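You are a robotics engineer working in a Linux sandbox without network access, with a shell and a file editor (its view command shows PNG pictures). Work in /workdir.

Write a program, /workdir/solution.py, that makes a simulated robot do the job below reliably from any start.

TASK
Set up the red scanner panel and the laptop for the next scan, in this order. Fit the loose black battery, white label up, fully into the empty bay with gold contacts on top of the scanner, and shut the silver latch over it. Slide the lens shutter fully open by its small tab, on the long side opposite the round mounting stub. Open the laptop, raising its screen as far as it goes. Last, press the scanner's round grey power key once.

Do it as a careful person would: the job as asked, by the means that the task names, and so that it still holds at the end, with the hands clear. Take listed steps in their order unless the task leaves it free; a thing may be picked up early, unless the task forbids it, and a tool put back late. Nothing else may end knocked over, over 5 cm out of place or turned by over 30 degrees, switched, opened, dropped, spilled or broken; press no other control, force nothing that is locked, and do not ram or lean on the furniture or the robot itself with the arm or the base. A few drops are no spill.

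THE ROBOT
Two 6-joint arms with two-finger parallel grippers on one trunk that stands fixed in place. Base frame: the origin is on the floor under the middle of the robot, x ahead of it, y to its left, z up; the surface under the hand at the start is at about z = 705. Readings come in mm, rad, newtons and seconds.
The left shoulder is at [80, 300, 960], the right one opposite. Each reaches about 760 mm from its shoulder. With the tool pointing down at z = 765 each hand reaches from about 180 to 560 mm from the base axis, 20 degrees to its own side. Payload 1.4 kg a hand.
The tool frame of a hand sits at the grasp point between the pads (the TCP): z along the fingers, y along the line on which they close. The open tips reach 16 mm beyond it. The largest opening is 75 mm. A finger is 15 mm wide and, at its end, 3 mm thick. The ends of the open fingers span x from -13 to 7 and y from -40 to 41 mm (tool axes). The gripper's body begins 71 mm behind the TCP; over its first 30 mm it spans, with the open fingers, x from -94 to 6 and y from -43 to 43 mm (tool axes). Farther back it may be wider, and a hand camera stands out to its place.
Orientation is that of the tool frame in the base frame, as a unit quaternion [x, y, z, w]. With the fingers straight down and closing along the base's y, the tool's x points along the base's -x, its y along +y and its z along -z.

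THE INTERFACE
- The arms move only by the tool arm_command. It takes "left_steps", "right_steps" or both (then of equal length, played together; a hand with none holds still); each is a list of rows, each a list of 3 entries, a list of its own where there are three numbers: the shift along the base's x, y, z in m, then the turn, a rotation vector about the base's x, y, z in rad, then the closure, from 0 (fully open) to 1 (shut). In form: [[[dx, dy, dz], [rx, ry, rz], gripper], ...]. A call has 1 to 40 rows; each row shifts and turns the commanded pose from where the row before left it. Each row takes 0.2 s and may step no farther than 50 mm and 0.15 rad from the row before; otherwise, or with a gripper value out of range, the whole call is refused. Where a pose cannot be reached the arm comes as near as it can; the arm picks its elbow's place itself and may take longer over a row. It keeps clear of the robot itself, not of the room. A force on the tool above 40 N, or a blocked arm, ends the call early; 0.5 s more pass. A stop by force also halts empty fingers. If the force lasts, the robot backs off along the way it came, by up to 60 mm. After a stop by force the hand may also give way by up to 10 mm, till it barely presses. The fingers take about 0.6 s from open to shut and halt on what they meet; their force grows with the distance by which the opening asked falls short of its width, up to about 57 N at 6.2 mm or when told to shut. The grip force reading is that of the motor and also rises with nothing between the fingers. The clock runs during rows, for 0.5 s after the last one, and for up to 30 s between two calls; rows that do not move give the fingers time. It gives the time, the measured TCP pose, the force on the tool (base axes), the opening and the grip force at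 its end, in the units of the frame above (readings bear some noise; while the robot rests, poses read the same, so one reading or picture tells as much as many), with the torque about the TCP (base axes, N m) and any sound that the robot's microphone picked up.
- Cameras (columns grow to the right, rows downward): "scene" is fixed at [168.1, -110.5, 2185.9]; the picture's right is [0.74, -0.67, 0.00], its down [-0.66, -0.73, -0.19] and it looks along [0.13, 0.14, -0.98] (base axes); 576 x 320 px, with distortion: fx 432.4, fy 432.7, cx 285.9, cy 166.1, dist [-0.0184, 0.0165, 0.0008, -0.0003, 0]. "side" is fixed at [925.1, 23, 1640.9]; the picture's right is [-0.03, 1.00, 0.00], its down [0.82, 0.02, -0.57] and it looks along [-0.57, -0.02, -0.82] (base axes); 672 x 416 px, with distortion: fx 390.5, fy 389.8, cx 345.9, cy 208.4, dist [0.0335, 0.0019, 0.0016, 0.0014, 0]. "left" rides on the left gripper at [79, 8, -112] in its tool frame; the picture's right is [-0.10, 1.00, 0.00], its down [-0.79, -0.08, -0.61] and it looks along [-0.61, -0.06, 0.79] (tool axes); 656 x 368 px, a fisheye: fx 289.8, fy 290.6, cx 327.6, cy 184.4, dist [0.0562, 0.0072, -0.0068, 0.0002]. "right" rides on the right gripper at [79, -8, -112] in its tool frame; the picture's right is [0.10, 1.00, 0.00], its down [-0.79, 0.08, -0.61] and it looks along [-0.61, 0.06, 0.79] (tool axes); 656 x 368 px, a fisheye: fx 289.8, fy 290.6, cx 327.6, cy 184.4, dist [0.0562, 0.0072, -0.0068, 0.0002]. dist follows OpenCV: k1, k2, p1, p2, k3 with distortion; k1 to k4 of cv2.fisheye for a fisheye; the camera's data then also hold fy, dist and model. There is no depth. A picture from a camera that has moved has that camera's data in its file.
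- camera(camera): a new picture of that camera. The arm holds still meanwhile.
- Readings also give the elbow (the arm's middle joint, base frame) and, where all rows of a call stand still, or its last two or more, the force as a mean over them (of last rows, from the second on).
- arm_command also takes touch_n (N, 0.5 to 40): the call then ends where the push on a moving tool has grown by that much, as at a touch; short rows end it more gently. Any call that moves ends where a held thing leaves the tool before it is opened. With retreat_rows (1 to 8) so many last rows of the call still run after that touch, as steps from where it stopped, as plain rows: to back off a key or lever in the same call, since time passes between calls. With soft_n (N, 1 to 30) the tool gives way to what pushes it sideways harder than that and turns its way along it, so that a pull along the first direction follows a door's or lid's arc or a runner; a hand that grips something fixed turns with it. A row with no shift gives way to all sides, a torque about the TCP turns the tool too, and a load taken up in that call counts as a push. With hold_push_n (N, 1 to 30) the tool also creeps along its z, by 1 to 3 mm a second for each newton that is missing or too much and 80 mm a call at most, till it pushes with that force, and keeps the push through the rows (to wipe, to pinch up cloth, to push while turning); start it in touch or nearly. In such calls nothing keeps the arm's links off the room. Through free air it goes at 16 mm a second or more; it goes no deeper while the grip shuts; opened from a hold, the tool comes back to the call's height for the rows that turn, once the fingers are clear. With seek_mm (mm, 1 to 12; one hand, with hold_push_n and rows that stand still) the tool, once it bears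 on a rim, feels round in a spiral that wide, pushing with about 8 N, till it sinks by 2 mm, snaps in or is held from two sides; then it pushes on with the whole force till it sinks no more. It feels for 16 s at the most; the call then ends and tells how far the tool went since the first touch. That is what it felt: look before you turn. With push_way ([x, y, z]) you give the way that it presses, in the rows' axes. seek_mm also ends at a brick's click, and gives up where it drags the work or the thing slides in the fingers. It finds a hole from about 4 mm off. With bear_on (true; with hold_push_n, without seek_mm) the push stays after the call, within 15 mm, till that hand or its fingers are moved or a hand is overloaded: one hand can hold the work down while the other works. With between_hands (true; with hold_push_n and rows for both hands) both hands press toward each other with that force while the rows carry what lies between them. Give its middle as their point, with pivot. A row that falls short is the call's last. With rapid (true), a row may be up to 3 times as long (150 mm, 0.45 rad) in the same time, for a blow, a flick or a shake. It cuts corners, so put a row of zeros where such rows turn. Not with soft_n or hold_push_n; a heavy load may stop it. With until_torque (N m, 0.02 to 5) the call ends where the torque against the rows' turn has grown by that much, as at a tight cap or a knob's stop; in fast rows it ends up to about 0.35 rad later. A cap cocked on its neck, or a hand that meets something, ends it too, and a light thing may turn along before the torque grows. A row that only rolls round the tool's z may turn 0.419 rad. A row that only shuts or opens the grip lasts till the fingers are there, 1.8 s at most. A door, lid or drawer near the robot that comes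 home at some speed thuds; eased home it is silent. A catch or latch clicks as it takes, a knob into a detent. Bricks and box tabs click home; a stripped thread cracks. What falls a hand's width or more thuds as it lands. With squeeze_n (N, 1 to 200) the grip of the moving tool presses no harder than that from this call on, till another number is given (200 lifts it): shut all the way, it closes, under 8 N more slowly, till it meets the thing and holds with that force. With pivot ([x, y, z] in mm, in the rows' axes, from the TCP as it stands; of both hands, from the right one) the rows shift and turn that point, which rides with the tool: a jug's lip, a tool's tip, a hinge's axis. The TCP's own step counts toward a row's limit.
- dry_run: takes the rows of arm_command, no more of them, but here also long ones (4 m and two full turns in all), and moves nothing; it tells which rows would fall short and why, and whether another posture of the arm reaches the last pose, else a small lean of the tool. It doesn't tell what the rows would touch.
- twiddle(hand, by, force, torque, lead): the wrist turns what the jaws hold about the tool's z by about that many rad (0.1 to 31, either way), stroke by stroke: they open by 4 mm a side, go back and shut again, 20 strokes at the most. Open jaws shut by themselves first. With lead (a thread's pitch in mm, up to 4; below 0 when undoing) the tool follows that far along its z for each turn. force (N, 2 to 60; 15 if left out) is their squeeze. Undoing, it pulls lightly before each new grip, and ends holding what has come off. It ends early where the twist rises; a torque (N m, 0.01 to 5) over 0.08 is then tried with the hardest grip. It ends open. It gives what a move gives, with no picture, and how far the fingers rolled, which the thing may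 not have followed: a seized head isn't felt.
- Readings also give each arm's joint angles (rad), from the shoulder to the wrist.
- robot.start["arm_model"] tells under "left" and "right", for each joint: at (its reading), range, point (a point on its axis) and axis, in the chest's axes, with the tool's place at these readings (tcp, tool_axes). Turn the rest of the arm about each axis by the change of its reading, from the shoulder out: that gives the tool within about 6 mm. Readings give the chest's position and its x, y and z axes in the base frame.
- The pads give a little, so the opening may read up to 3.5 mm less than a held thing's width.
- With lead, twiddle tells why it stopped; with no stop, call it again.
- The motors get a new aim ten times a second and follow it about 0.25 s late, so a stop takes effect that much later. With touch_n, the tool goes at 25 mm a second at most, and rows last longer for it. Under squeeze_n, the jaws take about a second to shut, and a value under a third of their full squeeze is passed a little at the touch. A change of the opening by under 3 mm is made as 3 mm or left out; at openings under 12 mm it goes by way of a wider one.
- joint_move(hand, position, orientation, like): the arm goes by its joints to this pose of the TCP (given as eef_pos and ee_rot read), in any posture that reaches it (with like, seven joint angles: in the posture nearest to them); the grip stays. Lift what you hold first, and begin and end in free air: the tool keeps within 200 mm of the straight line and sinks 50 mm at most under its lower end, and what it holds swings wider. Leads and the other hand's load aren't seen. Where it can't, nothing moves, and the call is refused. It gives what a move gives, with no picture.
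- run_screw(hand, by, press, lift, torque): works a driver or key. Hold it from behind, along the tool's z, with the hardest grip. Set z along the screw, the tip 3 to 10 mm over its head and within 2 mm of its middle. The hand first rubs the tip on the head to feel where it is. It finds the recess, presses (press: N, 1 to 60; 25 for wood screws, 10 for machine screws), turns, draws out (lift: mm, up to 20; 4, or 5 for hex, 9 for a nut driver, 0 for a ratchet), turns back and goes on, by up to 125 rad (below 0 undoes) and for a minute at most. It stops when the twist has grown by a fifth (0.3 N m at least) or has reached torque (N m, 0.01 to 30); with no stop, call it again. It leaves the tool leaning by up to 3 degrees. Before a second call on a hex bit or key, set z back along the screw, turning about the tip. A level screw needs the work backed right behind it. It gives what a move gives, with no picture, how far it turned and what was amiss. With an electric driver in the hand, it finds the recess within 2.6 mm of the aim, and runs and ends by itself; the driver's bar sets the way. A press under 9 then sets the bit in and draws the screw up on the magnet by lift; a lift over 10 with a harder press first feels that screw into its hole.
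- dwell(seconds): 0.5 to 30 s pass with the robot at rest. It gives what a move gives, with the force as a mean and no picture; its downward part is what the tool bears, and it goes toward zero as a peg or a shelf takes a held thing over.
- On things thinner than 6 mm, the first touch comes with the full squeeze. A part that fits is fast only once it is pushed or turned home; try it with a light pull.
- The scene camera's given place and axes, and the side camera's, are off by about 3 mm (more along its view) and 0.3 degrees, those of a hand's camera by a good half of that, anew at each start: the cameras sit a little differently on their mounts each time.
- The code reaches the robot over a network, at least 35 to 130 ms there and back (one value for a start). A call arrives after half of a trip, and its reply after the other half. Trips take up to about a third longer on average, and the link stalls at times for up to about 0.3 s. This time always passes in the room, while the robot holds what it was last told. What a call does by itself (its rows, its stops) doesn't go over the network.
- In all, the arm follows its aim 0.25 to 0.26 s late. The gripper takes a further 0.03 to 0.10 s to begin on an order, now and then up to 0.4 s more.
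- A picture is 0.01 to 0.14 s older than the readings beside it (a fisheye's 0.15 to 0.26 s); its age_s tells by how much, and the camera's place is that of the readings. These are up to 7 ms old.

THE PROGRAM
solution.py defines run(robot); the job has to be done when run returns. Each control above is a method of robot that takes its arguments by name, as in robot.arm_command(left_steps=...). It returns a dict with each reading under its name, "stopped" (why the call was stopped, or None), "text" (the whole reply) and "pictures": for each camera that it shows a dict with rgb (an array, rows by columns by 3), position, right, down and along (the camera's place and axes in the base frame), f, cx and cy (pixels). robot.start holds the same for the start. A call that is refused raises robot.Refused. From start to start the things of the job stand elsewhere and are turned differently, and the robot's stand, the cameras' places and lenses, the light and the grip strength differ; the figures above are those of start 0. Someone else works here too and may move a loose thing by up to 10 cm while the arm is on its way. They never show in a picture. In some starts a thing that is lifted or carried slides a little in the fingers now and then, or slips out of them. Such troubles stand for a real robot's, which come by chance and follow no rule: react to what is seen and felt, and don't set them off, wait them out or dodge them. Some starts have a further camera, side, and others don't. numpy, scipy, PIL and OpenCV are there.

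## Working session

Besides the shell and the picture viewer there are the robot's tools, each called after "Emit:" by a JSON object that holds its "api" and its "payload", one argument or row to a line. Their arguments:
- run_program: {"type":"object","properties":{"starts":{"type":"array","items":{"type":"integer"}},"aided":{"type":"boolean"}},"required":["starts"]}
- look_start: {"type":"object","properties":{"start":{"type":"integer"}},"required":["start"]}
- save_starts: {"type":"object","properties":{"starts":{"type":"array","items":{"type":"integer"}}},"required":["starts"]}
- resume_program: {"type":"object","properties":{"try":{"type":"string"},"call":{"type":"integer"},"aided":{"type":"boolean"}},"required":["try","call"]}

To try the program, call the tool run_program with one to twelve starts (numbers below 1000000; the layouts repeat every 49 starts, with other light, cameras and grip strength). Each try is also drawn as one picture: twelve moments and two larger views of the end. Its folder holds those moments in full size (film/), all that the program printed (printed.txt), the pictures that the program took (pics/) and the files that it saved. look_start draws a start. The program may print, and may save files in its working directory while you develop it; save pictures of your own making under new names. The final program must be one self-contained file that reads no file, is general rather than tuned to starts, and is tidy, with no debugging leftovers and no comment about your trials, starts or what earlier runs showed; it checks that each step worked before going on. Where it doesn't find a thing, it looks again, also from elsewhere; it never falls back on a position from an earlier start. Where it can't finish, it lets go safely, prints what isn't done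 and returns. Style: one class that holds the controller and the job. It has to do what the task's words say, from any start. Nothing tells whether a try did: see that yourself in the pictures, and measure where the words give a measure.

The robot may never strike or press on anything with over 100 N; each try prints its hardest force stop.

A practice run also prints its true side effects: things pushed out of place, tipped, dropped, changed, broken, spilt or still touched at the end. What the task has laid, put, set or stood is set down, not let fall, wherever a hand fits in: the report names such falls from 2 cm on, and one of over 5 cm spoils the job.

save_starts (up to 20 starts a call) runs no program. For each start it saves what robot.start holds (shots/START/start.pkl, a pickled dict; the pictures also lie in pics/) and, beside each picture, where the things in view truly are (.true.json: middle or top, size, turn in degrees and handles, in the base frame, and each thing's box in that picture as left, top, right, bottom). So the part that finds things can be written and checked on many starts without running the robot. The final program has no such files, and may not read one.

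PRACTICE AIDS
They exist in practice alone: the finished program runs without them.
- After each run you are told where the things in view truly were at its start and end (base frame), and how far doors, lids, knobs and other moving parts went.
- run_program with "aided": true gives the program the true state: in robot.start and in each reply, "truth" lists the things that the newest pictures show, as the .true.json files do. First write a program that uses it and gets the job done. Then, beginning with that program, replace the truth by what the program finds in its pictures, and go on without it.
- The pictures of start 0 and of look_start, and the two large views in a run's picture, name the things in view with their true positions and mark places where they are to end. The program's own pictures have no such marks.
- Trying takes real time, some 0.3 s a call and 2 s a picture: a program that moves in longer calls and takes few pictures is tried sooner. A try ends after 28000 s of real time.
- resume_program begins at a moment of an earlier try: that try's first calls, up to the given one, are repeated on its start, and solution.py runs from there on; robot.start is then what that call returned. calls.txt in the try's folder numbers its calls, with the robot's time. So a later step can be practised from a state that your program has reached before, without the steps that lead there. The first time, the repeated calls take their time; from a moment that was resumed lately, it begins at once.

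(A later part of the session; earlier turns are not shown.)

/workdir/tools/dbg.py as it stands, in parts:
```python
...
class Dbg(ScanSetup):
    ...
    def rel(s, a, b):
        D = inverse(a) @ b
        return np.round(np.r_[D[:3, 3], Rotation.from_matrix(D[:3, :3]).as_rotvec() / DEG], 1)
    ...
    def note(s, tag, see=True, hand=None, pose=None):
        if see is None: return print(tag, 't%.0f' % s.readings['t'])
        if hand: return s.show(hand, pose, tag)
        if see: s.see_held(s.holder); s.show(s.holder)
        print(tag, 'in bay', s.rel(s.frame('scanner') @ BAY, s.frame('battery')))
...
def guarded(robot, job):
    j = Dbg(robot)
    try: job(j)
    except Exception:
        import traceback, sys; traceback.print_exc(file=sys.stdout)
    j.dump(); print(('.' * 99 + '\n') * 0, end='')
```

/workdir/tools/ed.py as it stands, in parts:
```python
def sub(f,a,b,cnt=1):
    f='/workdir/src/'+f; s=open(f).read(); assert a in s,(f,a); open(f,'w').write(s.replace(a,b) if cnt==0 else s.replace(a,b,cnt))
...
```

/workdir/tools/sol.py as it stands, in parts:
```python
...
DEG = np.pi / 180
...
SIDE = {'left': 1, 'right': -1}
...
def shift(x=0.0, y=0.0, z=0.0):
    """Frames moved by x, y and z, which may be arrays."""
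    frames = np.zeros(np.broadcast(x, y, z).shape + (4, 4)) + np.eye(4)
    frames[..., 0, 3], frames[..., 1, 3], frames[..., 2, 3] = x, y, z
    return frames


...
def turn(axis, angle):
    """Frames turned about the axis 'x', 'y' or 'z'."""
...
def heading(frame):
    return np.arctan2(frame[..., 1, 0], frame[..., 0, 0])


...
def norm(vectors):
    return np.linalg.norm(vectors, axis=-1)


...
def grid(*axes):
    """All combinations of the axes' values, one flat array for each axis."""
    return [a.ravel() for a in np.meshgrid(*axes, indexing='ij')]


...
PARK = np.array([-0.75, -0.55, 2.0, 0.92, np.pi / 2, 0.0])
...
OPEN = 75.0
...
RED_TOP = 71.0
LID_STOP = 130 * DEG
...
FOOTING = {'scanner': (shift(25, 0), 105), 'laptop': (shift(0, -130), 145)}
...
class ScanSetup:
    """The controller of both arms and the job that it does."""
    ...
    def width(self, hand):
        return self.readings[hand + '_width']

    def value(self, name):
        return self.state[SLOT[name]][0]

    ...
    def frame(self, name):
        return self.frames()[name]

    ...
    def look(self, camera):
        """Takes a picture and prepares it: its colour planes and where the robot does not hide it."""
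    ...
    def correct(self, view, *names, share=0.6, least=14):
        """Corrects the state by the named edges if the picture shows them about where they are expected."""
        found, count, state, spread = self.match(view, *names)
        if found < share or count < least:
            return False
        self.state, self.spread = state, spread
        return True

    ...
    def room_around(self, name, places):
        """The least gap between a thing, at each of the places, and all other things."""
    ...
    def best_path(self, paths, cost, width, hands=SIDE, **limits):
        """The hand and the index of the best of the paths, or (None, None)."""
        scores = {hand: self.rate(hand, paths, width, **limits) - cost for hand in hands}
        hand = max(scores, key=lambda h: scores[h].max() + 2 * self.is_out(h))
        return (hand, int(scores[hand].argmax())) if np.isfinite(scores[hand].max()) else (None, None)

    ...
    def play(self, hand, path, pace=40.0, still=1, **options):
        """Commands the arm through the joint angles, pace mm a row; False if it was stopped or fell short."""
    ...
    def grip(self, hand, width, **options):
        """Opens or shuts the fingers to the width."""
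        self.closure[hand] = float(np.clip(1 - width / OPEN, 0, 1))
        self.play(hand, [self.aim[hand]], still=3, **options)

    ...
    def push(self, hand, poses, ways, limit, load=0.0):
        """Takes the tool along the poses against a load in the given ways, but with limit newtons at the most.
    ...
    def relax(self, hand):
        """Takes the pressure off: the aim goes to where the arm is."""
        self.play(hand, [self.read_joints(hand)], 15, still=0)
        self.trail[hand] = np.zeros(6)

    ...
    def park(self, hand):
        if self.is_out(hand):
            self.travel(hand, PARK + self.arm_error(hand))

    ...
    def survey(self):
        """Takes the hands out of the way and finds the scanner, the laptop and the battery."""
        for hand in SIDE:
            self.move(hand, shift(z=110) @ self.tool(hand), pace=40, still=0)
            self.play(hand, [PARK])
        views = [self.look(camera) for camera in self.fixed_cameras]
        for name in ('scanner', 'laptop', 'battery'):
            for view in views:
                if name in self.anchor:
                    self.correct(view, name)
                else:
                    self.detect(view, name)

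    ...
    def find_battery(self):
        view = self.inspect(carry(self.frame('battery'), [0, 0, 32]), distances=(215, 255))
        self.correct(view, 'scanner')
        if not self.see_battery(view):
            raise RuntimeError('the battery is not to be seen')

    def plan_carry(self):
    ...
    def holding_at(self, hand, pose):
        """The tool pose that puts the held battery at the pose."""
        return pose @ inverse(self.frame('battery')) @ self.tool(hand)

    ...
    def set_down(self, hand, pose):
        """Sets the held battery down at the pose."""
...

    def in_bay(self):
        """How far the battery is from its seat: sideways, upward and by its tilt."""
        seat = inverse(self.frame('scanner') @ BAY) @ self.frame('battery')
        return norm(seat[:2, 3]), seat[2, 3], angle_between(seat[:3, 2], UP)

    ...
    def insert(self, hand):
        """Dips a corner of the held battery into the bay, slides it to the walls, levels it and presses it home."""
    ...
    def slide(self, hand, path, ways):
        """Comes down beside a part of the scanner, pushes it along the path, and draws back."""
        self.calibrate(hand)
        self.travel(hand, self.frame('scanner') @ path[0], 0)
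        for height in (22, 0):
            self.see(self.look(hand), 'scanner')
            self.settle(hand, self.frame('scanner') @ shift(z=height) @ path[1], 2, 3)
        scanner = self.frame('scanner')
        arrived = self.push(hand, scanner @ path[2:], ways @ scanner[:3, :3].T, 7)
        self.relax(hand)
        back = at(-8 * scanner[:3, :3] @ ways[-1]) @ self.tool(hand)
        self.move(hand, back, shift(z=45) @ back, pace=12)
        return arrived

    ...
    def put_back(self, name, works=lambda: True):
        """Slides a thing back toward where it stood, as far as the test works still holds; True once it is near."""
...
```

```bash
cd /workdir; cat src/75_laptop.py src/80_drag.py; cat tools/dbg.py exp/e10.py tools/off.py tools/plans.py
```

```text
    # ------------------------------------------------------------------------- laptop

    def see_base(self):
        """Corrects the laptop's place by the fixed cameras; searches for it if it has been moved."""
        views = [self.look(camera) for camera in self.fixed_cameras]
        return (sum(self.correct(view, 'laptop', share=0.75, least=18) for view in views)
                or any(self.see(view, 'laptop') for view in views))

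    def see_laptop(self):
        """Measures the laptop from where a hand camera sees the whole screen."""
        eye = None
        for _ in range(3):
            lid = self.frame('lid')
            way = -lid[:3, 2] - self.frame('laptop')[:3, 1]
            way[2] = max(way[2], 0)
            view = self.inspect(carry(lid, EDGES['screen']['point'][::4] - 2 * UP), way, (380, 460, 540), shun=eye)
            eye = self.camera_frame(view)[:3, 3]
            if self.see_base() and self.scan(view, 'lid', np.arange(15, 136, 6) * DEG, 3 * DEG, 'screen'):
                return
        raise RuntimeError('the laptop is not to be seen')

    def lid_strokes(self, angles):
        """Ways to push the lid through the angles: poses in the laptop's frame, and scores by hand, way and angle."""
        laptop, lids = self.frame('laptop'), HINGE @ turn('x', -angles)
        turns = turn('z', -heading(laptop)) @ leaning((50, 65, 80, 95), 90)
        turns = turns[turns[:, 1, 2] > 0.35]
        spots = np.column_stack(grid(np.linspace(-180, 180, 7), (-242, -210, -170, -135, -105), [-3.5]))
        poses = np.concatenate([touching(carry(lids, spot), lids[:, :3, 2], turns) for spot in spots])
        slant = angle_between(poses[..., :3, 2], lids[:, :3, 2])
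        force = lid_moment(angles) / np.repeat(-spots[:, 1], len(turns))[:, None]
        scores = np.full((len(SIDE),) + force.shape, -np.inf)
        for side, hand in enumerate(SIDE):
            rows = np.arange(len(poses))
            for k, way in enumerate(lid_ways(angles) @ laptop[:3, :3].T):
                rows = rows[(slant[rows, k] < 72 * DEG) & (force[rows, k] < 10.5)]
                paths = laptop @ at(np.outer((0, -25) if k == 0 else [0], lids[k, :3, 2])) @ poses[rows, k, None]
                scores[side, rows, k] = self.rate(hand, paths, 0, ('lid',), {'lid': laptop @ lids[k]}, 2,
                                                  force[rows, k, None, None] * way) - 6 * slant[rows, k] - force[rows, k]
                rows = rows[np.isfinite(scores[side, rows, k])]
        return poses, np.minimum.accumulate(scores, -1)

    def lid_within_reach(self):
        """Whether both the next and the last stretch of the lid's way can be pushed."""
        now, end = self.value('lid'), LID_STOP + 3 * DEG
        return all(np.isfinite(self.lid_strokes(np.linspace(*stretch, 2))[1][..., -1].max())
                   for stretch in ((end, max(now, 110 * DEG)), (now, min(now + 35 * DEG, end))))

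    def raise_lid(self):
        """Pushes the lid from inside as far as one stroke can."""
        now, end = self.value('lid'), LID_STOP + 3 * DEG
        angles = np.linspace(now, end, int(abs(end - now) / (5 * DEG)) + 2)
        poses, scores = self.lid_strokes(angles)
        scores += 20 * angles + 6 * (angles == end) + [[[3 * self.is_out(hand)]] for hand in SIDE]
        scores[..., 0] = -np.inf
        if not np.isfinite(scores.max()):
            raise RuntimeError('the lid is out of reach')
        side, index, last = np.unravel_index(scores.argmax(), scores.shape)
        hand, path, angles = list(SIDE)[side], poses[index, :last + 1], angles[:last + 1]
        self.note('stroke %s %s %s' % (hand, np.round(angles[[0, -1]] / DEG), self.rel(HINGE @ turn('x', -angles[0]), path[0] @ TIP)), None)
        hover = at(-25 * turn('x', -now)[:3, 2]) @ path[0]
        self.calibrate(hand)
        self.travel(hand, self.frame('laptop') @ hover, 0)
        laptop, first = self.frame('laptop'), (inverse(HINGE) @ path[0] @ TIP)[1:3, 3]
        self.settle(hand, laptop @ hover, 4, 2)
        load = lid_moment(now) / norm(first)
        self.push(hand, laptop @ path, lid_ways(angles) @ laptop[:3, :3].T, load + 7, 0.6 * load)
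        tip = self.tool(hand) @ TIP
        self.relax(hand)
        self.doubt('laptop', [6, 6, 0, 0, 0, 0.03])
        self.see_base()
        tip = (inverse(self.frame('laptop') @ HINGE) @ tip)[1:3, 3]
        self.assume('lid', now + np.arctan2(*tip) - np.arctan2(*first), 3 * DEG)
        self.note('lid by tip %.1f' % (self.value('lid') / DEG), None)
        self.move(hand, at(-30 * self.frame('lid')[:3, 2]) @ self.tool(hand))

    def open_laptop(self):
        for _ in range(6):
            self.see_laptop()
            self.note('lid %.1f laptop %s' % (self.value('lid') / DEG, self.rel(np.eye(4), self.frame('laptop') @ shift(-30.3, -137.65))), None)
            if self.value('lid') > LID_STOP - 3 * DEG:
                return True
            self.bring_within_reach('laptop', self.lid_within_reach)
            self.raise_lid()
        return False

    # ------------------------------------------------- sliding the scanner or the laptop

    def holds(self, name):
        """Where a hand can pull or push a thing, in its frame: (point, directions, tool poses, opening, parts)."""
        holds = []
        if name == 'scanner':
            walls = [((123, y, 45), 180) for y in (-145, -70, 85, 145)] + [((-68, y, 40), 0) for y in (-135, 135)]
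            walls += [((x, 160 * end, 40), -90 * end) for x in (0, 100) for end in (-1, 1)]
            stub, bar = shift(-112, 0, 35), LATCH_PIVOT @ turn('z', self.value('latch')) @ shift(36, 0, 101)
            holds.append((stub[:3, 3], range(0, 360, 30), pinching(stub, range(-60, 61, 15), 14), OPEN, ('stub',)))
            if self.value('latch') < 15 * DEG:
                holds.append((bar[:3, 3], (-5, -25, -45), pinching(bar, range(-60, 61, 10), 8), 40, ('bar', 'fin')))
        else:
            walls = [((x, -284, 20), 90) for x in range(-170, 171, 85)] + [((-204, -260, 20), 0)]
            walls += [((204, y, 20), 180) for y in (-255, -140, -30)]
            swivel, flip = grid(np.arange(-45, 46, 15) * DEG, (0, np.pi))
            for x in range(-160, 161, 80):
                edge = HINGE @ turn('x', -self.value('lid')) @ shift(x, -254, 2.5)
                poses = edge @ turn('z', swivel) @ turn('x', -np.pi / 2) @ turn('z', flip)
                holds.append((edge[:3, 3], range(-150, -29, 20), poses, 50, ()))
        for point, direction in walls:
            way = turn('z', direction * DEG)[None, :3, 0]
            turns = leaning((20, 45, 65), 45)
            poses = touching(np.array(point), way, turns[turns[:, :3, 2] @ way[0] > 0.25])[:, 0]
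            holds.append((np.array(point), direction + np.array([-15, 0, 15]), poses, 0, ('scanner', 'strip', 'base')))
        return holds

    def plan_drag(self, name, cost, works):
        """The cheapest stroke that a hand can make and at whose end the test works holds."""
        here, frames, strokes = self.frame(name), self.frames(), []
        for hold in self.holds(name):
            for direction in np.array(hold[1]) * DEG:
                path = slid(name, hold[0], direction, 26)
                gaps = self.room_around(name, here @ path)
                free = np.minimum.accumulate(gaps) > min(gaps[0], 15) - 2
                strokes += [(price, path[:k + 1], direction, hold) for k, price in enumerate(cost(here @ path))
                            if k >= 2 and k % 2 == 0 and free[k] and np.isfinite(price)]
        hopeless = set()
        for _, path, direction, (point, _, poses, opening, touch) in sorted(strokes, key=lambda stroke: stroke[0]):
            if (*point, direction) in hopeless:
                continue
            way, marks = turn('z', direction)[:3, 0], path[[0, 0, 0, len(path) // 2, -1]]
            hover = poses @ shift(z=-45) if opening else at(40 * UP - 20 * way) @ poses
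            paths = here @ marks @ np.stack([hover, poses if opening else at(-20 * way) @ poses] + [poses] * 3, 1)
            moved = {rider: here @ marks @ inverse(here) @ frames[rider] for rider in self.riders(name)}
            loads = 18 * (here @ marks)[:, :3, :3] @ way
            hand, index = self.best_path(paths, 0, opening, touch=touch, moved=moved, margin=2, loads=loads)
            if hand is None:
                hopeless.add((*point, direction))
            elif self.holds_at(name, here @ path[[-3, -1]], works):
                return hand, hover[index], poses[index], opening, path, way
        return None

    def holds_at(self, name, places, test):
        """Whether the test holds with the thing at each of the places."""
        for place in places:
            with self.supposing(name, place):
                passed = test()
            if not passed:
                return False
        return True

    def drag(self, name, hand, hover, pose, opening, path, way):
        """Takes hold of a thing, or sets the shut tips against it, and slides it along the path."""
        self.note('drag %s %s hold %s way %s to %s' % (name, hand, self.rel(np.eye(4), pose), np.round(way, 2), self.rel(FOOTING[name][0], path[-1] @ FOOTING[name][0])), None)
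        self.calibrate(hand)
        self.travel(hand, self.frame(name) @ hover, opening)
        self.correct(self.look(hand), 'scanner' if name == 'scanner' else 'screen', share=0.8, least=30)
        here = self.frame(name)
        self.home.setdefault(name, here)
        self.settle(hand, here @ hover, 3, 1)
        self.settle(hand, here @ at(-15 * way * (not opening)) @ pose, 2.5, 3)
        if opening:
            self.grip(hand, 0)
        if not opening or self.width(hand) > 3:
            start = self.tool(hand) if opening else here @ pose
            marks = here @ path
            self.push(hand, marks @ inverse(here) @ start, marks[:, :3, :3] @ unit(way + 0.35 * UP * (name == 'laptop' and opening > 0)), 30, 8)
            self.relax(hand)
            tools = here @ path @ inverse(here) @ start
            reached = norm(tools[:, :3, 3] - self.tool(hand)[:3, 3]).argmin()
            self.place(name, here @ path[reached], [12, 12, 1, 0, 0, 0.1])
        if opening:
            self.grip(hand, opening)
        back = self.tool(hand) @ inverse(pose) @ hover
        self.move(hand, back if opening else at(-20 * self.frame(name)[:3, :3] @ way) @ self.tool(hand), back)
        guess = self.frame(name)
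        if name == 'scanner':
            self.see(self.inspect(carry(self.frame(name), [20, 0, 75]), distances=(255, 295)), name)
        else:
            self.doubt('lid', 4 * DEG)
            self.see_laptop()
        C = FOOTING[name][0]
        self.note('dragged %s guess %s; from home %s' % (self.rel(here @ C, self.frame(name) @ C), self.rel(here @ C, guess @ C), self.rel(self.home[name] @ C, self.frame(name) @ C)), None)

    def bring_within_reach(self, name, plan):
        """Slides a thing, as little as is needed, till the plan for the next step can be made."""
        for _ in range(3):
            if plan():
                return
            home = self.home.get(name, self.frame(name))
            stroke = self.plan_drag(name, lambda ends: displacement(name, home, ends), plan)
            if stroke is None:
                break
            self.drag(name, *stroke)
        if not plan():
            raise RuntimeError(f'the {name} is out of reach')

    def put_back(self, name, works=lambda: True):
        """Slides a thing back toward where it stood, as far as the test works still holds; True once it is near."""
        for _ in range(6):
            now = displacement(name, self.home[name], self.frame(name)) if name in self.home else 0

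            def cost(ends):
                left = displacement(name, self.home[name], ends)
                return np.where(left < now - 0.15, left, np.inf)

            stroke = now > 0.5 and self.plan_drag(name, cost, works)
            if not stroke:
                break
            self.drag(name, *stroke)
        return now < 0.85


import pickle, time
class Dbg(ScanSetup):
    def __init__(s, robot):
        s.views = []; s.T = []; s.t0 = time.time()
        if 'scene' not in robot.start['pictures']: robot.start['pictures']['scene'] = None
        s.truth = {}
        class Tap:
            def __getattr__(_, k): return getattr(robot, k)
            def camera(_, **kw):
                r = robot.camera(**kw)
                s.truth.update({t['name']: t for t in r.get('truth') or []}); return r
        super().__init__(Tap())
    def look(s, camera):
        v = super().look(camera)
        s.views.append(dict(pic={k: x for k, x in v.items() if k not in ('planes', 'free')}, **s.snapshot()))
        return v
    def snapshot(s):
        d = {k: x for k, x in s.__dict__.items() if k not in ('robot', 'views', 'T', 't0')}
        d['readings'] = {k: x for k, x in s.readings.items() if k not in ('pictures', 'truth', 'arm_model')}
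        return pickle.loads(pickle.dumps(d))
    def correct(s, view, *names, **kw):
        m = s.match(view, *names); ok = super().correct(view, *names, **kw)
        print('  see', len(s.views) - 1, view['name'], names, '%.2f' % m[0], m[1], ok)
        return ok
    def play(s, hand, *a, **kw):
        ok = super().play(hand, *a, **kw)
        s.T.append((hand, s.readings['t'], s.aim[hand].copy(), s.read[hand].copy(), s.readings[hand + '_ft_force'], s.readings[hand + '_ft_torque'], s.width(hand)))
        extra = [l for l in s.readings['text'].split('\n') if l.split(':')[0] not in s.readings and l.strip()]
        if extra or not ok: print('  !!', hand, s.readings['t'], s.readings['stopped'], ' | '.join(extra)[:300])
        return ok
    def take_readings(s, r):
        if r.get('heard'): print('  HEARD', r['t'], r['heard'])
        super().take_readings(r)
    def show(s, hand, pose=None, tag=''):
        r = s.readings; o = '%s %s t%.0f' % (tag, hand[0], r['t'])
        if pose is not None: o += ' err %s %s' % (np.round((s.tool(hand) - pose)[:3, 3], 1), np.round(rotation_between(pose, s.tool(hand)) / DEG, 1))
        print(o, 'F', r[hand + '_ft_force'], 'w', r[hand + '_width'], r[hand + '_finger_force'])
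    def rel(s, a, b):
        D = inverse(a) @ b
        return np.round(np.r_[D[:3, 3], Rotation.from_matrix(D[:3, :3]).as_rotvec() / DEG], 1)
    def dump(s):
        s.views.append(dict(pic=None, **s.snapshot())); pickle.dump(s.views, open('views.pkl', 'wb')); pickle.dump(s.T, open('calls.pkl', 'wb'))
    def note(s, tag, see=True, hand=None, pose=None):
        if see is None: return print(tag, 't%.0f' % s.readings['t'])
        if hand: return s.show(hand, pose, tag)
        if see: s.see_held(s.holder); s.show(s.holder)
        print(tag, 'in bay', s.rel(s.frame('scanner') @ BAY, s.frame('battery')))
    def pick(s, hand, grasp):
        print('pick', hand, 'pitch %.0f' % (np.arcsin(-grasp[2, 0]) / DEG), grasp[:3, 3].round(0), 'battery at', s.rel(np.eye(4), s.frame('battery'))); return super().pick(hand, grasp)
    def set_down(s, hand, pose):
        print('set down at', s.rel(s.frame('scanner'), pose)); return super().set_down(hand, pose)
    def scan(s, view, name, *a):
        ok = super().scan(view, name, *a); m = s.match(view, *a[2:]); T = s.truth
        print('  scan', name, ok, '%.2f %d' % m[:2], 'value %.1f' % (s.value(name) / (1 if name == 'shutter' else DEG)))
        if name == 'lid': print('       laptop', s.rel(np.eye(4), s.frame('laptop') @ shift(-30.3, -137.65))[[0, 1, 5]], *(('TRUE', T['laptop lid']['now'], T['laptop']['centre'][:2], T['laptop']['yaw'], T['laptop']['tilt']) if 'laptop lid' in T else ()))
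        return ok
    def detect(s, view, name, *a):
        ok = super().detect(view, name, *a)
        if name != 'battery' or not ok: print('  detect', view['name'], name, ok)
        return ok
    def plan_drag(s, *a):
        t = time.process_time(); r = super().plan_drag(*a); print('plan_drag %.1fs' % (time.process_time() - t)); return r
def guarded(robot, job):
    j = Dbg(robot)
    try: job(j)
    except Exception:
        import traceback, sys; traceback.print_exc(file=sys.stdout)
    j.dump(); print(('.' * 99 + '\n') * 0, end='')
def run(robot): guarded(robot, job)
def job(j):
    j.survey()
    for step in (j.fit_battery, j.shut_latch, j.open_shutter, lambda: j.put_back('scanner'), j.open_laptop, lambda: j.put_back('laptop'), j.press_power_key):
        print('STEP', step.__name__, j.readings['t'])
        print('->', step())
    for h in SIDE: j.park(h)
    for c in j.fixed_cameras: j.look(c)
    print('\n'*2500)
import sys,pickle,time; sys.path.insert(0,'/workdir/tools')
from sol import *
import sol
from truth import truth
from mont import mont
class Fake:
    def __init__(s,start): s.start=start; s.pics=dict(start['pictures'])
    def camera(s,camera): return {'pictures':{camera:s.pics[camera]}}
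def shot(s): return ScanSetup(Fake(pickle.load(open(f'/workdir/shots/{s}/start.pkl','rb'))))
def true_frames(T):
    if not isinstance(T,dict): T=truth(T)
    P=lambda t:shift(*t['centre'][:2],TABLE)@turn('z',t['yaw']*DEG)
    return dict(scanner=P(T['red scanner panel']),battery=P(T['battery pack']),laptop=P(T['laptop'])@shift(30.3,137.65))
def diff(A,B): D=inverse(B)@A; return np.round([*D[:3,3],heading(D)/DEG],1)
def draw(j,view,names,k=1,g=0.6,crop=None):
    im=cv2.resize((255*(view['rgb'][...,::-1]/255.)**g*(0.75+0.25*view['free'][...,None])).astype(np.uint8),None,fx=k,fy=k,interpolation=cv2.INTER_CUBIC)
    for n in names:
        e,px,nn,sc=j.visible_edges(view,EDGES[n],j.state)
        if not len(e): continue
        off,c=find_edges(view,e['colour'],px,nn,np.full(len(e),2.5))
        for p,o,cc in zip(px,off,c): cv2.circle(im,np.int32(np.round(((p+.5)*k-.5)*8)).tolist(),9,(0,255,0) if cc>0.035 and abs(o)<1.5 else (255,80,0),-1,cv2.LINE_AA,3)
    return im
def load(run): return pickle.load(open(f'/workdir/runs/{run}/views.pkl','rb'))
def restore(d):
    """(job, view) as they were when the picture was taken"""
    j=ScanSetup.__new__(ScanSetup); j.__dict__.update({k:x for k,x in pickle.loads(pickle.dumps(d)).items() if k!='pic'})
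    if 'read' not in d: j.take_readings(j.readings)
    if d['pic'] is None: return j,None
    v=dict(d['pic']); v['planes']=colour_planes(v['rgb']); v['free']=j.free_pixels(v); return j,v
def ortho(j,view,frame,o,ex,ey,ur,vr,k=5,g=0.45,step=10):
    us=np.arange(ur[0],ur[1],1/k); vs=np.arange(vr[1],vr[0],-1/k); U,W=np.meshgrid(us,vs)
    P=np.array(o,float)+U[...,None]*np.array(ex,float)+W[...,None]*np.array(ey,float)
    im=cv2.remap(view['rgb'],project(view,carry(inverse(j.camera_frame(view))@frame,P.reshape(-1,3))).reshape(U.shape+(2,)).astype(np.float32),None,cv2.INTER_CUBIC)
    im=im[...,::-1].astype(np.float32); im=(255*np.clip(im/max(np.percentile(im,97),1),0,1)**g).astype(np.uint8).copy()
    for u in range(int(np.ceil(ur[0]/step))*step,int(ur[1]),step):
        x=int((u-ur[0])*k); cv2.putText(im,str(u),(x-10,im.shape[0]-4),0,0.35,(255,0,0))
        for w in range(int(np.ceil(vr[0]/step))*step,int(vr[1]),step): cv2.circle(im,(x,int((vr[1]-w)*k)),1,(0,255,0),-1)
    for w in range(int(np.ceil(vr[0]/step))*step,int(vr[1]),step): cv2.putText(im,str(w),(0,int((vr[1]-w)*k)+3),0,0.35,(255,0,0))
    return im
"""offline: which plans exist per layout, and which drag would be chosen"""
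from off import *
def job(s):
    j=shot(s); F=true_frames(s)
    for n in F: j.place(n,F[n],[1]*6)
    for h in SIDE: j.read[h]=PARK.copy()
    return j
def rel(a,b):
    D=inverse(a)@b; return np.round([*D[:2,3],heading(D)/DEG])
def need(j,name,plan,tag):
    t=time.time()
    if plan(): return ''
    home=j.home.setdefault(name,j.frame(name)); C=FOOTING[name][0]
    st=j.plan_drag(name,lambda e:displacement(name,home,e),plan)
    if st is None: return ' %s:NONE(%.0fs)'%(tag,time.time()-t)
    j.place(name,j.frame(name)@st[4][-1],[1]*6)
    return ' %s:%s%s w%s %s(%.0fs)'%(tag,st[0][0],st[2][:3,3].round(),round(np.arctan2(st[5][1],st[5][0])/DEG),rel(home@C,j.frame(name)@C),time.time()-t)
def back(j,name):
    o=''
    for _ in range(6):
        if name not in j.home: break
        now=displacement(name,j.home[name],j.frame(name))
        if now<0.5: break
        st=j.plan_drag(name,lambda e:np.where(displacement(name,j.home[name],e)<now-0.15,displacement(name,j.home[name],e),np.inf),lambda:True)
        if st is None: o+=' STUCK%.1f'%now; break
        j.place(name,j.frame(name)@st[4][-1],[1]*6); o+=' back:%s%s->%.1f'%(st[0][0],st[2][:3,3].round(),displacement(name,j.home[name],j.frame(name)))
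    return o
if __name__=='__main__':
  for s in map(int,sys.argv[1:]):
    j=job(s); o='%2d'%s
    o+=need(j,'scanner',j.plan_carry,'bay')
    j.place('battery',j.frame('scanner')@BAY,[1]*6,'scanner')
    o+=need(j,'scanner',j.plan_latch,'latch'); j.assume('latch',np.pi/2,0.1)
    o+=need(j,'scanner',j.plan_shutter,'tab'); j.assume('shutter',34,0.1)
    o+=back(j,'scanner')
    o+=need(j,'laptop',j.lid_within_reach,'lid'); j.assume('lid',LID_STOP,0.1)
    o+=back(j,'laptop')
    o+=need(j,'scanner',j.plan_key,'key')
    print(o,flush=True)
```

```bash
cd /workdir; ls runs runs/015 runs/015/pics | head -80; cat tools/py tools/pr tools/ed.py tools/mont.py tools/truth.py
```

```text
runs:
004_start10
005_start0
006_start0
007_start0
008_start14
009_start2
009_start25
010_start0
011_start15
012_start0
012_start15
013_start15
014_start15
015_start0
016_start0
017_start0
#!/bin/bash
# runs stdin as a python script with tools/ importable and off.* imported
cd /workdir/tools; (echo "from off import *"; cat) | exec python3 - "$@"
#!/bin/bash
# prints a run's log without blank lines; default: the newest run
d=${1:+$(ls -d /workdir/runs/$1* | tail -1)}; d=${d:-$(ls -dt /workdir/runs/* | head -1)}; echo $d; grep -v '^$' $d/printed.txt | cut -c1-${2:-200}
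def sub(f,a,b,cnt=1):
    f='/workdir/src/'+f; s=open(f).read(); assert a in s,(f,a); open(f,'w').write(s.replace(a,b) if cnt==0 else s.replace(a,b,cnt))
def between(f,a,b,new):
    f='/workdir/src/'+f; s=open(f).read(); i=s.index(a); k=s.index(b,i) if b else len(s); open(f,'w').write(s[:i]+new+s[k:])
import sys,cv2,numpy as np
def mont(files,cols,out,scale=1.0,labels=None):
    ims=[cv2.imread(f) if isinstance(f,str) else f for f in files]
    h=max(i.shape[0] for i in ims);w=max(i.shape[1] for i in ims)
    rows=(len(ims)+cols-1)//cols
    M=np.zeros((rows*h,cols*w,3),np.uint8)
    for k,i in enumerate(ims):
        i=i.copy()
        if labels: cv2.putText(i,str(labels[k]),(4,16),cv2.FONT_HERSHEY_SIMPLEX,0.5,(0,255,255),1)
        M[k//cols*h:k//cols*h+i.shape[0],k%cols*w:k%cols*w+i.shape[1]]=i
    if scale!=1: M=cv2.resize(M,None,fx=scale,fy=scale,interpolation=cv2.INTER_AREA if scale<1 else cv2.INTER_CUBIC)
    cv2.imwrite(out,M)
if __name__=='__main__':
    mont(sys.argv[4:],int(sys.argv[2]),sys.argv[1],float(sys.argv[3]),[f.split('/')[-3]+'/'+f.split('/')[-1] if f.count('/')>=2 else f for f in sys.argv[4:]])
import json,pickle,numpy as np,glob
def truth(s):
    T={}
    for f in glob.glob(f'/workdir/shots/{s}/pics/000_*.true.json'):
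        for t in json.load(open(f))['things']: T[t['name']]=t
    return T
def Rz(a): c,s=np.cos(a),np.sin(a); return np.array([[c,-s,0],[s,c,0],[0,0,1]])ls: cannot access 'runs/015': No such file or directory
ls: cannot access 'runs/015/pics': No such file or directory
```

View /workdir/start0/pics/000_side.png

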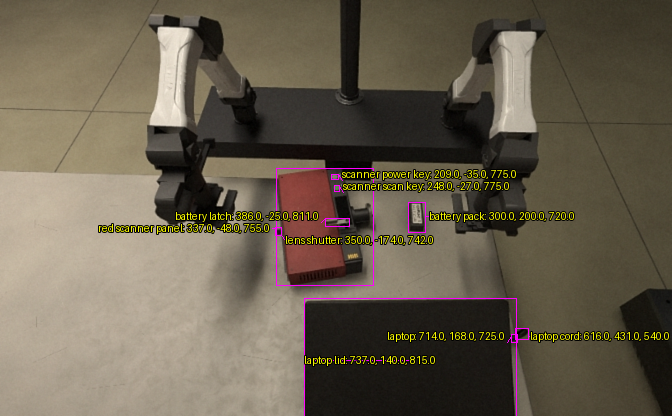

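```bash
cd /workdir; cat > src/90_job.py <<'EOF'

    # ---------------------------------------------------------------------------- job

    def recover(self):
        """Lets go of all, the battery on the table or the scanner, takes the hands away and looks again."""
        for hand in filter(self.is_out, SIDE):
            self.relax(hand)
            if self.holder == hand:
                self.put_aside(hand)
            elif self.closure[hand] == 1 and self.width(hand) > 3:
                self.grip(hand, min(self.width(hand) + 20, OPEN))
            self.park(hand)
        self.look_around()

    def attempt(self, step):
        """Does a step, and begins it anew after a mishap; True once it is seen to be done."""
        for _ in range(3):
            try:
                return step()
            except (RuntimeError, self.robot.Refused) as mishap:
                print('Mishap:', mishap)
            try:
                self.recover()
            except (RuntimeError, self.robot.Refused) as mishap:
                print('Mishap:', mishap)
        return False

    def do_job(self):
        steps = {'find the scanner and the laptop': self.survey,
                 'fit the battery': self.fit_battery,
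                 'shut the latch': self.shut_latch,
                 'open the shutter': self.open_shutter,
                 'open the laptop': self.open_laptop,
                 'press the power key': self.press_power_key}
        left = list(steps)
        while left and self.attempt(steps[left[0]]):
            self.note('DONE ' + left[0], None)
            left.pop(0)
        left += [f'slide the {name} back to its place' for name in list(self.home)
                 if not self.attempt(lambda: self.put_back(name))]
        for hand in SIDE:
            self.attempt(lambda: self.park(hand))
        print('Not done: ' + ', '.join(left) if left else 'All is done.')


def run(robot):
    ScanSetup(robot).do_job()
EOF
python3 - <<'EOF'
import sys; sys.path.insert(0,'/workdir/tools')
from ed import *
sub('50_find.py','''            self.play(hand, [PARK])
        views = [self.look(camera) for camera in self.fixed_cameras]
''','''            self.play(hand, [PARK])
        self.look_around()
        return True

    def look_around(self):
        views = [self.look(camera) for camera in self.fixed_cameras]
''')
sub('80_drag.py','''        guess = self.frame(name)
''','')
sub('80_drag.py','''        C = FOOTING[name][0]
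        self.note('dragged %s guess %s; from home %s' % (self.rel(here @ C, self.frame(name) @ C), self.rel(here @ C, guess @ C), self.rel(self.home[name] @ C, self.frame(name) @ C)), None)
''','''        self.note('dragged %s; from home %s' % (self.rel(here @ FOOTING[name][0], self.frame(name) @ FOOTING[name][0]), self.rel(self.home[name] @ FOOTING[name][0], self.frame(name) @ FOOTING[name][0])), None)
''')
sub('70_controls.py','''        arrived = self.push(hand, scanner @ path[2:], ways @ scanner[:3, :3].T, 7)
''','''        self.push(hand, scanner @ path[2:], ways @ scanner[:3, :3].T, 7)
        arrived = True
''')
sub('75_laptop.py','''            if self.value('lid') > LID_STOP - 3 * DEG:
                return True
''','''            if self.value('lid') > LID_STOP - 3 * DEG:
                self.put_back('laptop')
                return True
''')
sub('70_controls.py','''        self.correct(view, 'scanner')
        return arrived
''','''        self.correct(view, 'scanner')
        self.put_back('scanner')
        return arrived
''')
sub('60_battery.py','''    def in_bay(self):''','''    def put_aside(self, hand):
        """Sets the held battery down on the nearest free place on the scanner or the table."""
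        here, scanner = self.frame('battery'), self.frame('scanner')
        x, y, z = grid(np.arange(-240, 241, 30), np.arange(-240, 241, 30), (0, RED_TOP))
        spots = scanner @ shift(x, y, z) @ turn('z', heading(here) - heading(scanner))
        spots = spots[((z == 0) | (np.abs(x - 48) < 30) & (np.abs(y) < 115)) & (self.room_around('battery', spots) > 12)]
        paths = shift(z=np.array([35, 0])) @ self.holding_at(hand, spots)[:, None]
        index = self.best_path(paths, norm((spots - here)[:, :3, 3]) / 10, 54, [hand], touch=('scanner', 'table'))[1]
        if index is None:
            raise RuntimeError('there is no place to set the battery down')
        self.set_down(hand, spots[index])

    def in_bay(self):''')
EOF
cat > exp/all.py <<'EOF'
def run(robot): guarded(robot, job)
def job(j):
    j.do_job()
    for c in j.fixed_cameras: j.look(c)
EOF
sed -i "s|    j.dump(); print.*|    j.dump(); print('\\\\n' * 2500)|" tools/dbg.py; tail -7 tools/dbg.py
cat > tools/build.sh <<'EOF'
#!/bin/bash
# build.sh [experiment]: concatenates src/*.py (and the debug class plus an experiment) into solution.py
cd /workdir; cat src/*.py | grep -v '^ *self\.note(' > tools/sol.py
if [ -n "$1" ]; then cat src/*.py tools/dbg.py $1 > solution.py; else cp tools/sol.py solution.py; fi
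python3 -m py_compile solution.py
EOF
tools/build.sh exp/all.py
```

```text
        t = time.process_time(); r = super().plan_drag(*a); print('plan_drag %.1fs' % (time.process_time() - t)); return r
def guarded(robot, job):
    j = Dbg(robot)
    try: job(j)
    except Exception:
        import traceback, sys; traceback.print_exc(file=sys.stdout)
    j.dump(); print('\n' * 2500)
```

Emit:
{"api": "run_program", "payload": {
  "starts": [0,3,8,14]
}}

```text
start 0: the program ran to its end; ended at 312 s after 216 calls; force stops 0; side effects: none; picture: runs/018_start0/film.png
truly, at the start (base frame, mm): red scanner panel middle [337.0, -48.0, 755.0], turned -78.0 degrees; battery latch middle [386.0, -25.0, 811.0], turned to 90.0 degrees (shut 0.0, open 90.0); lens shutter middle [350.0, -174.0, 742.0], slid to 0.0 (shut 0.0, open 34.0); laptop lid middle [737.0, 140.0, 815.0], turned to 30.0 degrees (shut 0.0, open 110.0); scanner power key middle [209.0, -35.0, 775.0], slid to -0.0 (shut 0.0, open 2.0); battery pack middle [300.0, 200.0, 720.0], turned -90.0 degrees; scanner scan key middle [248.0, -27.0, 775.0], slid to -0.0 (shut 0.0, open 2.0); laptop space key middle [698.0, 196.0, 738.0], slid to -0.0 (shut 0.0, open 2.0); laptop middle [714.0, 168.0, 725.0], turned -87.0 degrees; laptop escape key middle [788.0, 316.0, 738.0], slid to -0.0 (shut 0.0, open 2.0); laptop cord middle [616.0, 431.0, 540.0]; laptop enter key middle [742.0, 60.0, 738.0], slid to -0.0 (shut 0.0, open 2.0)
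truly, at the end (base frame, mm): red scanner panel middle [337.0, -48.0, 755.0], turned -78.0 degrees; battery latch middle [411.0, 13.0, 811.0], turned to 0.0 degrees (shut 0.0, open 90.0); lens shutter middle [383.0, -167.0, 742.0], slid to 34.0 (shut 0.0, open 34.0); laptop lid middle [935.0, 160.0, 848.0], turned to 130.0 degrees (shut 0.0, open 110.0); scanner power key middle [209.0, -35.0, 775.0], slid to -0.0 (shut 0.0, open 2.0)
truly, parts that move: battery latch turns from 0 (shut) to 90 (open) degrees: 90 at the start, -0 to 90 on the way, 0 at the end; lens shutter slides from 0 (shut) to 34 (open) mm: 0 at the start, 0 to 34 on the way, 34 at the end; laptop lid turns from 0 (shut) to 110 (open) degrees: 30 at the start, 29.5 to 130 on the way, 130 at the end; scanner power key slides from 0 (shut) to 2 (open) mm: -0 at the start, -0 to 1.5 on the way, -0 at the end; scanner scan key slides from 0 (shut) to 2 (open) mm: -0 at the start, -0 to -0 on the way, -0 at the end; laptop space key slides from 0 (shut) to 2 (open) mm: -0 at the start, -0 to -0 on the way, -0 at the end; laptop escape key slides from 0 (shut) to 2 (open) mm: -0 at the start, -0 to -0 on the way, -0 at the end; laptop enter key slides from 0 (shut) to 2 (open) mm: -0 at the start, -0 to -0 on the way, -0 at the end

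start 3: the program ran to its end; ended at 278 s after 211 calls; force stops 0; side effects: none; picture: runs/018_start3/film.png
truly, at the start (base frame, mm): red scanner panel middle [323.0, -22.0, 755.0], turned 147.0 degrees; battery latch middle [304.0, -73.0, 811.0], turned to 90.0 degrees (shut 0.0, open 90.0); lens shutter middle [224.0, 57.0, 742.0], slid to 0.0 (shut 0.0, open 34.0); laptop lid middle [761.0, -210.0, 815.0], turned to 30.0 degrees (shut 0.0, open 110.0); scanner power key middle [422.0, 59.0, 775.0], slid to -0.0 (shut 0.0, open 2.0); battery pack middle [495.0, 141.0, 720.0], turned -135.0 degrees; scanner scan key middle [400.0, 25.0, 775.0], slid to -0.0 (shut 0.0, open 2.0); laptop enter key middle [709.0, -270.0, 738.0], slid to -0.0 (shut 0.0, open 2.0); laptop middle [765.0, -173.0, 725.0], turned -132.0 degrees; laptop space key middle [773.0, -143.0, 738.0], slid to -0.0 (shut 0.0, open 2.0)
truly, at the end (base frame, mm): red scanner panel middle [323.0, -22.0, 755.0], turned 147.0 degrees; battery latch middle [314.0, -118.0, 811.0], turned to 0.0 degrees (shut 0.0, open 90.0); lens shutter middle [207.0, 29.0, 742.0], slid to 32.4 (shut 0.0, open 34.0); laptop lid middle [750.0, -200.0, 781.0], turned to 14.6 degrees (shut 0.0, open 110.0); scanner power key middle [422.0, 59.0, 775.0], slid to -0.0 (shut 0.0, open 2.0); battery pack middle [303.0, -135.0, 789.0], turned 147.0 degrees
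truly, parts that move: battery latch turns from 0 (shut) to 90 (open) degrees: 90 at the start, -0 to 90 on the way, 0 at the end; lens shutter slides from 0 (shut) to 34 (open) mm: 0 at the start, 0 to 32.4 on the way, 32.4 at the end; laptop lid turns from 0 (shut) to 110 (open) degrees: 30 at the start, 14.6 to 30 on the way, 14.6 at the end; scanner power key slides from 0 (shut) to 2 (open) mm: -0 at the start, -0 to -0 on the way, -0 at the end; scanner scan key slides from 0 (shut) to 2 (open) mm: -0 at the start, -0 to -0 on the way, -0 at the end; laptop enter key slides from 0 (shut) to 2 (open) mm: -0 at the start, -0 to -0 on the way, -0 at the end; laptop space key slides from 0 (shut) to 2 (open) mm: -0 at the start, -0 to -0 on the way, -0 at the end; laptop escape key slides from 0 (shut) to 2 (open) mm: -0 at the start, -0 to -0 on the way, -0 at the end

start 8: the program ran to its end; ended at 12 s after 14 calls; force stops 0; side effects: none; picture: runs/018_start8/film.png
truly, at the start (base frame, mm): red scanner panel middle [630.0, -183.0, 755.0], turned 77.0 degrees; battery latch middle [576.0, -183.0, 811.0], turned to 90.0 degrees (shut 0.0, open 90.0); lens shutter middle [670.0, -63.0, 742.0], slid to 0.0 (shut 0.0, open 34.0); laptop lid middle [410.0, 287.0, 815.0], turned to 30.0 degrees (shut 0.0, open 110.0); scanner power key middle [740.0, -248.0, 775.0], slid to -0.0 (shut 0.0, open 2.0); laptop space key middle [354.0, 248.0, 738.0], slid to -0.0 (shut 0.0, open 2.0); laptop middle [382.0, 264.0, 725.0], turned 3.0 degrees; laptop enter key middle [490.0, 292.0, 738.0], slid to -0.0 (shut 0.0, open 2.0); battery pack middle [350.0, -150.0, 720.0], turned 0.0 degrees; laptop power key middle [584.0, 384.0, 738.0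], slid to -0.0 (shut 0.0, open 2.0); keyboard enter key middle [481.0, 575.0, 807.0], slid to -0.0 (shut 0.0, open 2.0); keyboard middle [407.0, 588.0, 798.0], turned 0.0 degrees; scanner scan key middle [701.0, -239.0, 775.0], slid to -0.0 (shut 0.0, open 2.0); computer mouse middle [651.0, 563.0, 802.0], turned 8.0 degrees; monitor middle [461.0, 769.0, 1022.0], turned -10.0 degrees
truly, at the end (base frame, mm): red scanner panel middle [630.0, -183.0, 755.0], turned 77.0 degrees; battery latch middle [576.0, -183.0, 811.0], turned to 90.0 degrees (shut 0.0, open 90.0); lens shutter middle [670.0, -63.0, 742.0], slid to 0.0 (shut 0.0, open 34.0); laptop lid middle [410.0, 287.0, 815.0], turned to 30.0 degrees (shut 0.0, open 110.0); scanner power key middle [740.0, -248.0, 775.0], slid to -0.0 (shut 0.0, open 2.0); keyboard middle [407.0, 588.0, 798.0], turned 0.0 degrees; monitor middle [461.0, 769.0, 1022.0], turned -10.0 degrees; keyboard enter key middle [481.0, 575.0, 807.0], slid to -0.0 (shut 0.0, open 2.0); laptop middle [382.0, 264.0, 725.0], turned 3.0 degrees
truly, parts that move: battery latch turns from 0 (shut) to 90 (open) degrees: 90 at the start, 90 to 90 on the way, 90 at the end; lens shutter slides from 0 (shut) to 34 (open) mm: 0 at the start, 0 to 0 on the way, 0 at the end; laptop lid turns from 0 (shut) to 110 (open) degrees: 30 at the start, 30 to 30 on the way, 30 at the end; scanner power key slides from 0 (shut) to 2 (open) mm: -0 at the start, -0 to -0 on the way, -0 at the end; laptop space key slides from 0 (shut) to 2 (open) mm: -0 at the start, -0 to -0 on the way, -0 at the end; laptop enter key slides from 0 (shut) to 2 (open) mm: -0 at the start, -0 to -0 on the way, -0 at the end; laptop power key slides from 0 (shut) to 2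 (open) mm: -0 at the start, -0 to -0 on the way, -0 at the end; keyboard enter key slides from 0 (shut) to 2 (open) mm: -0 at the start, -0 to -0 on the way, -0 at the end

start 14: the program ran to its end; ended at 127 s after 86 calls; force stops 0; side effects: none; picture: runs/018_start14/film.png
truly, at the start (base frame, mm): red scanner panel middle [427.0, 122.0, 755.0], turned -136.0 degrees; battery latch middle [472.0, 93.0, 811.0], turned to 90.0 degrees (shut 0.0, open 90.0); lens shutter middle [328.0, 44.0, 742.0], slid to 0.0 (shut 0.0, open 34.0); laptop lid middle [563.0, 549.0, 815.0], turned to 30.0 degrees (shut 0.0, open 110.0); scanner power key middle [371.0, 237.0, 775.0], slid to -0.0 (shut 0.0, open 2.0); scanner scan key middle [398.0, 209.0, 775.0], slid to -0.0 (shut 0.0, open 2.0); battery pack middle [212.0, 283.0, 720.0], turned -45.0 degrees; laptop space key middle [497.0, 561.0, 738.0], slid to -0.0 (shut 0.0, open 2.0); laptop middle [527.0, 553.0, 725.0], turned -42.0 degrees; laptop enter key middle [624.0, 496.0, 738.0], slid to -0.0 (shut 0.0, open 2.0); laptop escape key middle [475.0, 710.0, 738.0], slid to -0.0 (shut 0.0, open 2.0)
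truly, at the end (base frame, mm): red scanner panel middle [427.0, 122.0, 755.0], turned -136.0 degrees; battery latch middle [472.0, 93.0, 811.0], turned to 90.0 degrees (shut 0.0, open 90.0); lens shutter middle [328.0, 44.0, 742.0], slid to 0.0 (shut 0.0, open 34.0); laptop lid middle [563.0, 549.0, 815.0], turned to 30.0 degrees (shut 0.0, open 110.0); scanner power key middle [371.0, 237.0, 775.0], slid to -0.0 (shut 0.0, open 2.0); scanner scan key middle [398.0, 209.0, 775.0], slid to -0.0 (shut 0.0, open 2.0); battery pack middle [331.0, 154.0, 789.0], turned -136.0 degrees
truly, parts that move: battery latch turns from 0 (shut) to 90 (open) degrees: 90 at the start, 90 to 90 on the way, 90 at the end; lens shutter slides from 0 (shut) to 34 (open) mm: 0 at the start, 0 to 0 on the way, 0 at the end; laptop lid turns from 0 (shut) to 110 (open) degrees: 30 at the start, 30 to 30 on the way, 30 at the end; scanner power key slides from 0 (shut) to 2 (open) mm: -0 at the start, -0 to -0 on the way, -0 at the end; scanner scan key slides from 0 (shut) to 2 (open) mm: -0 at the start, -0 to -0 on the way, -0 at the end; laptop space key slides from 0 (shut) to 2 (open) mm: -0 at the start, -0 to -0 on the way, -0 at the end; laptop enter key slides from 0 (shut) to 2 (open) mm: -0 at the start, -0 to -0 on the way, -0 at the end; laptop escape key slides from 0 (shut) to 2 (open) mm: -0 at the start, -0 to -0 on the way, -0 at the end
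```

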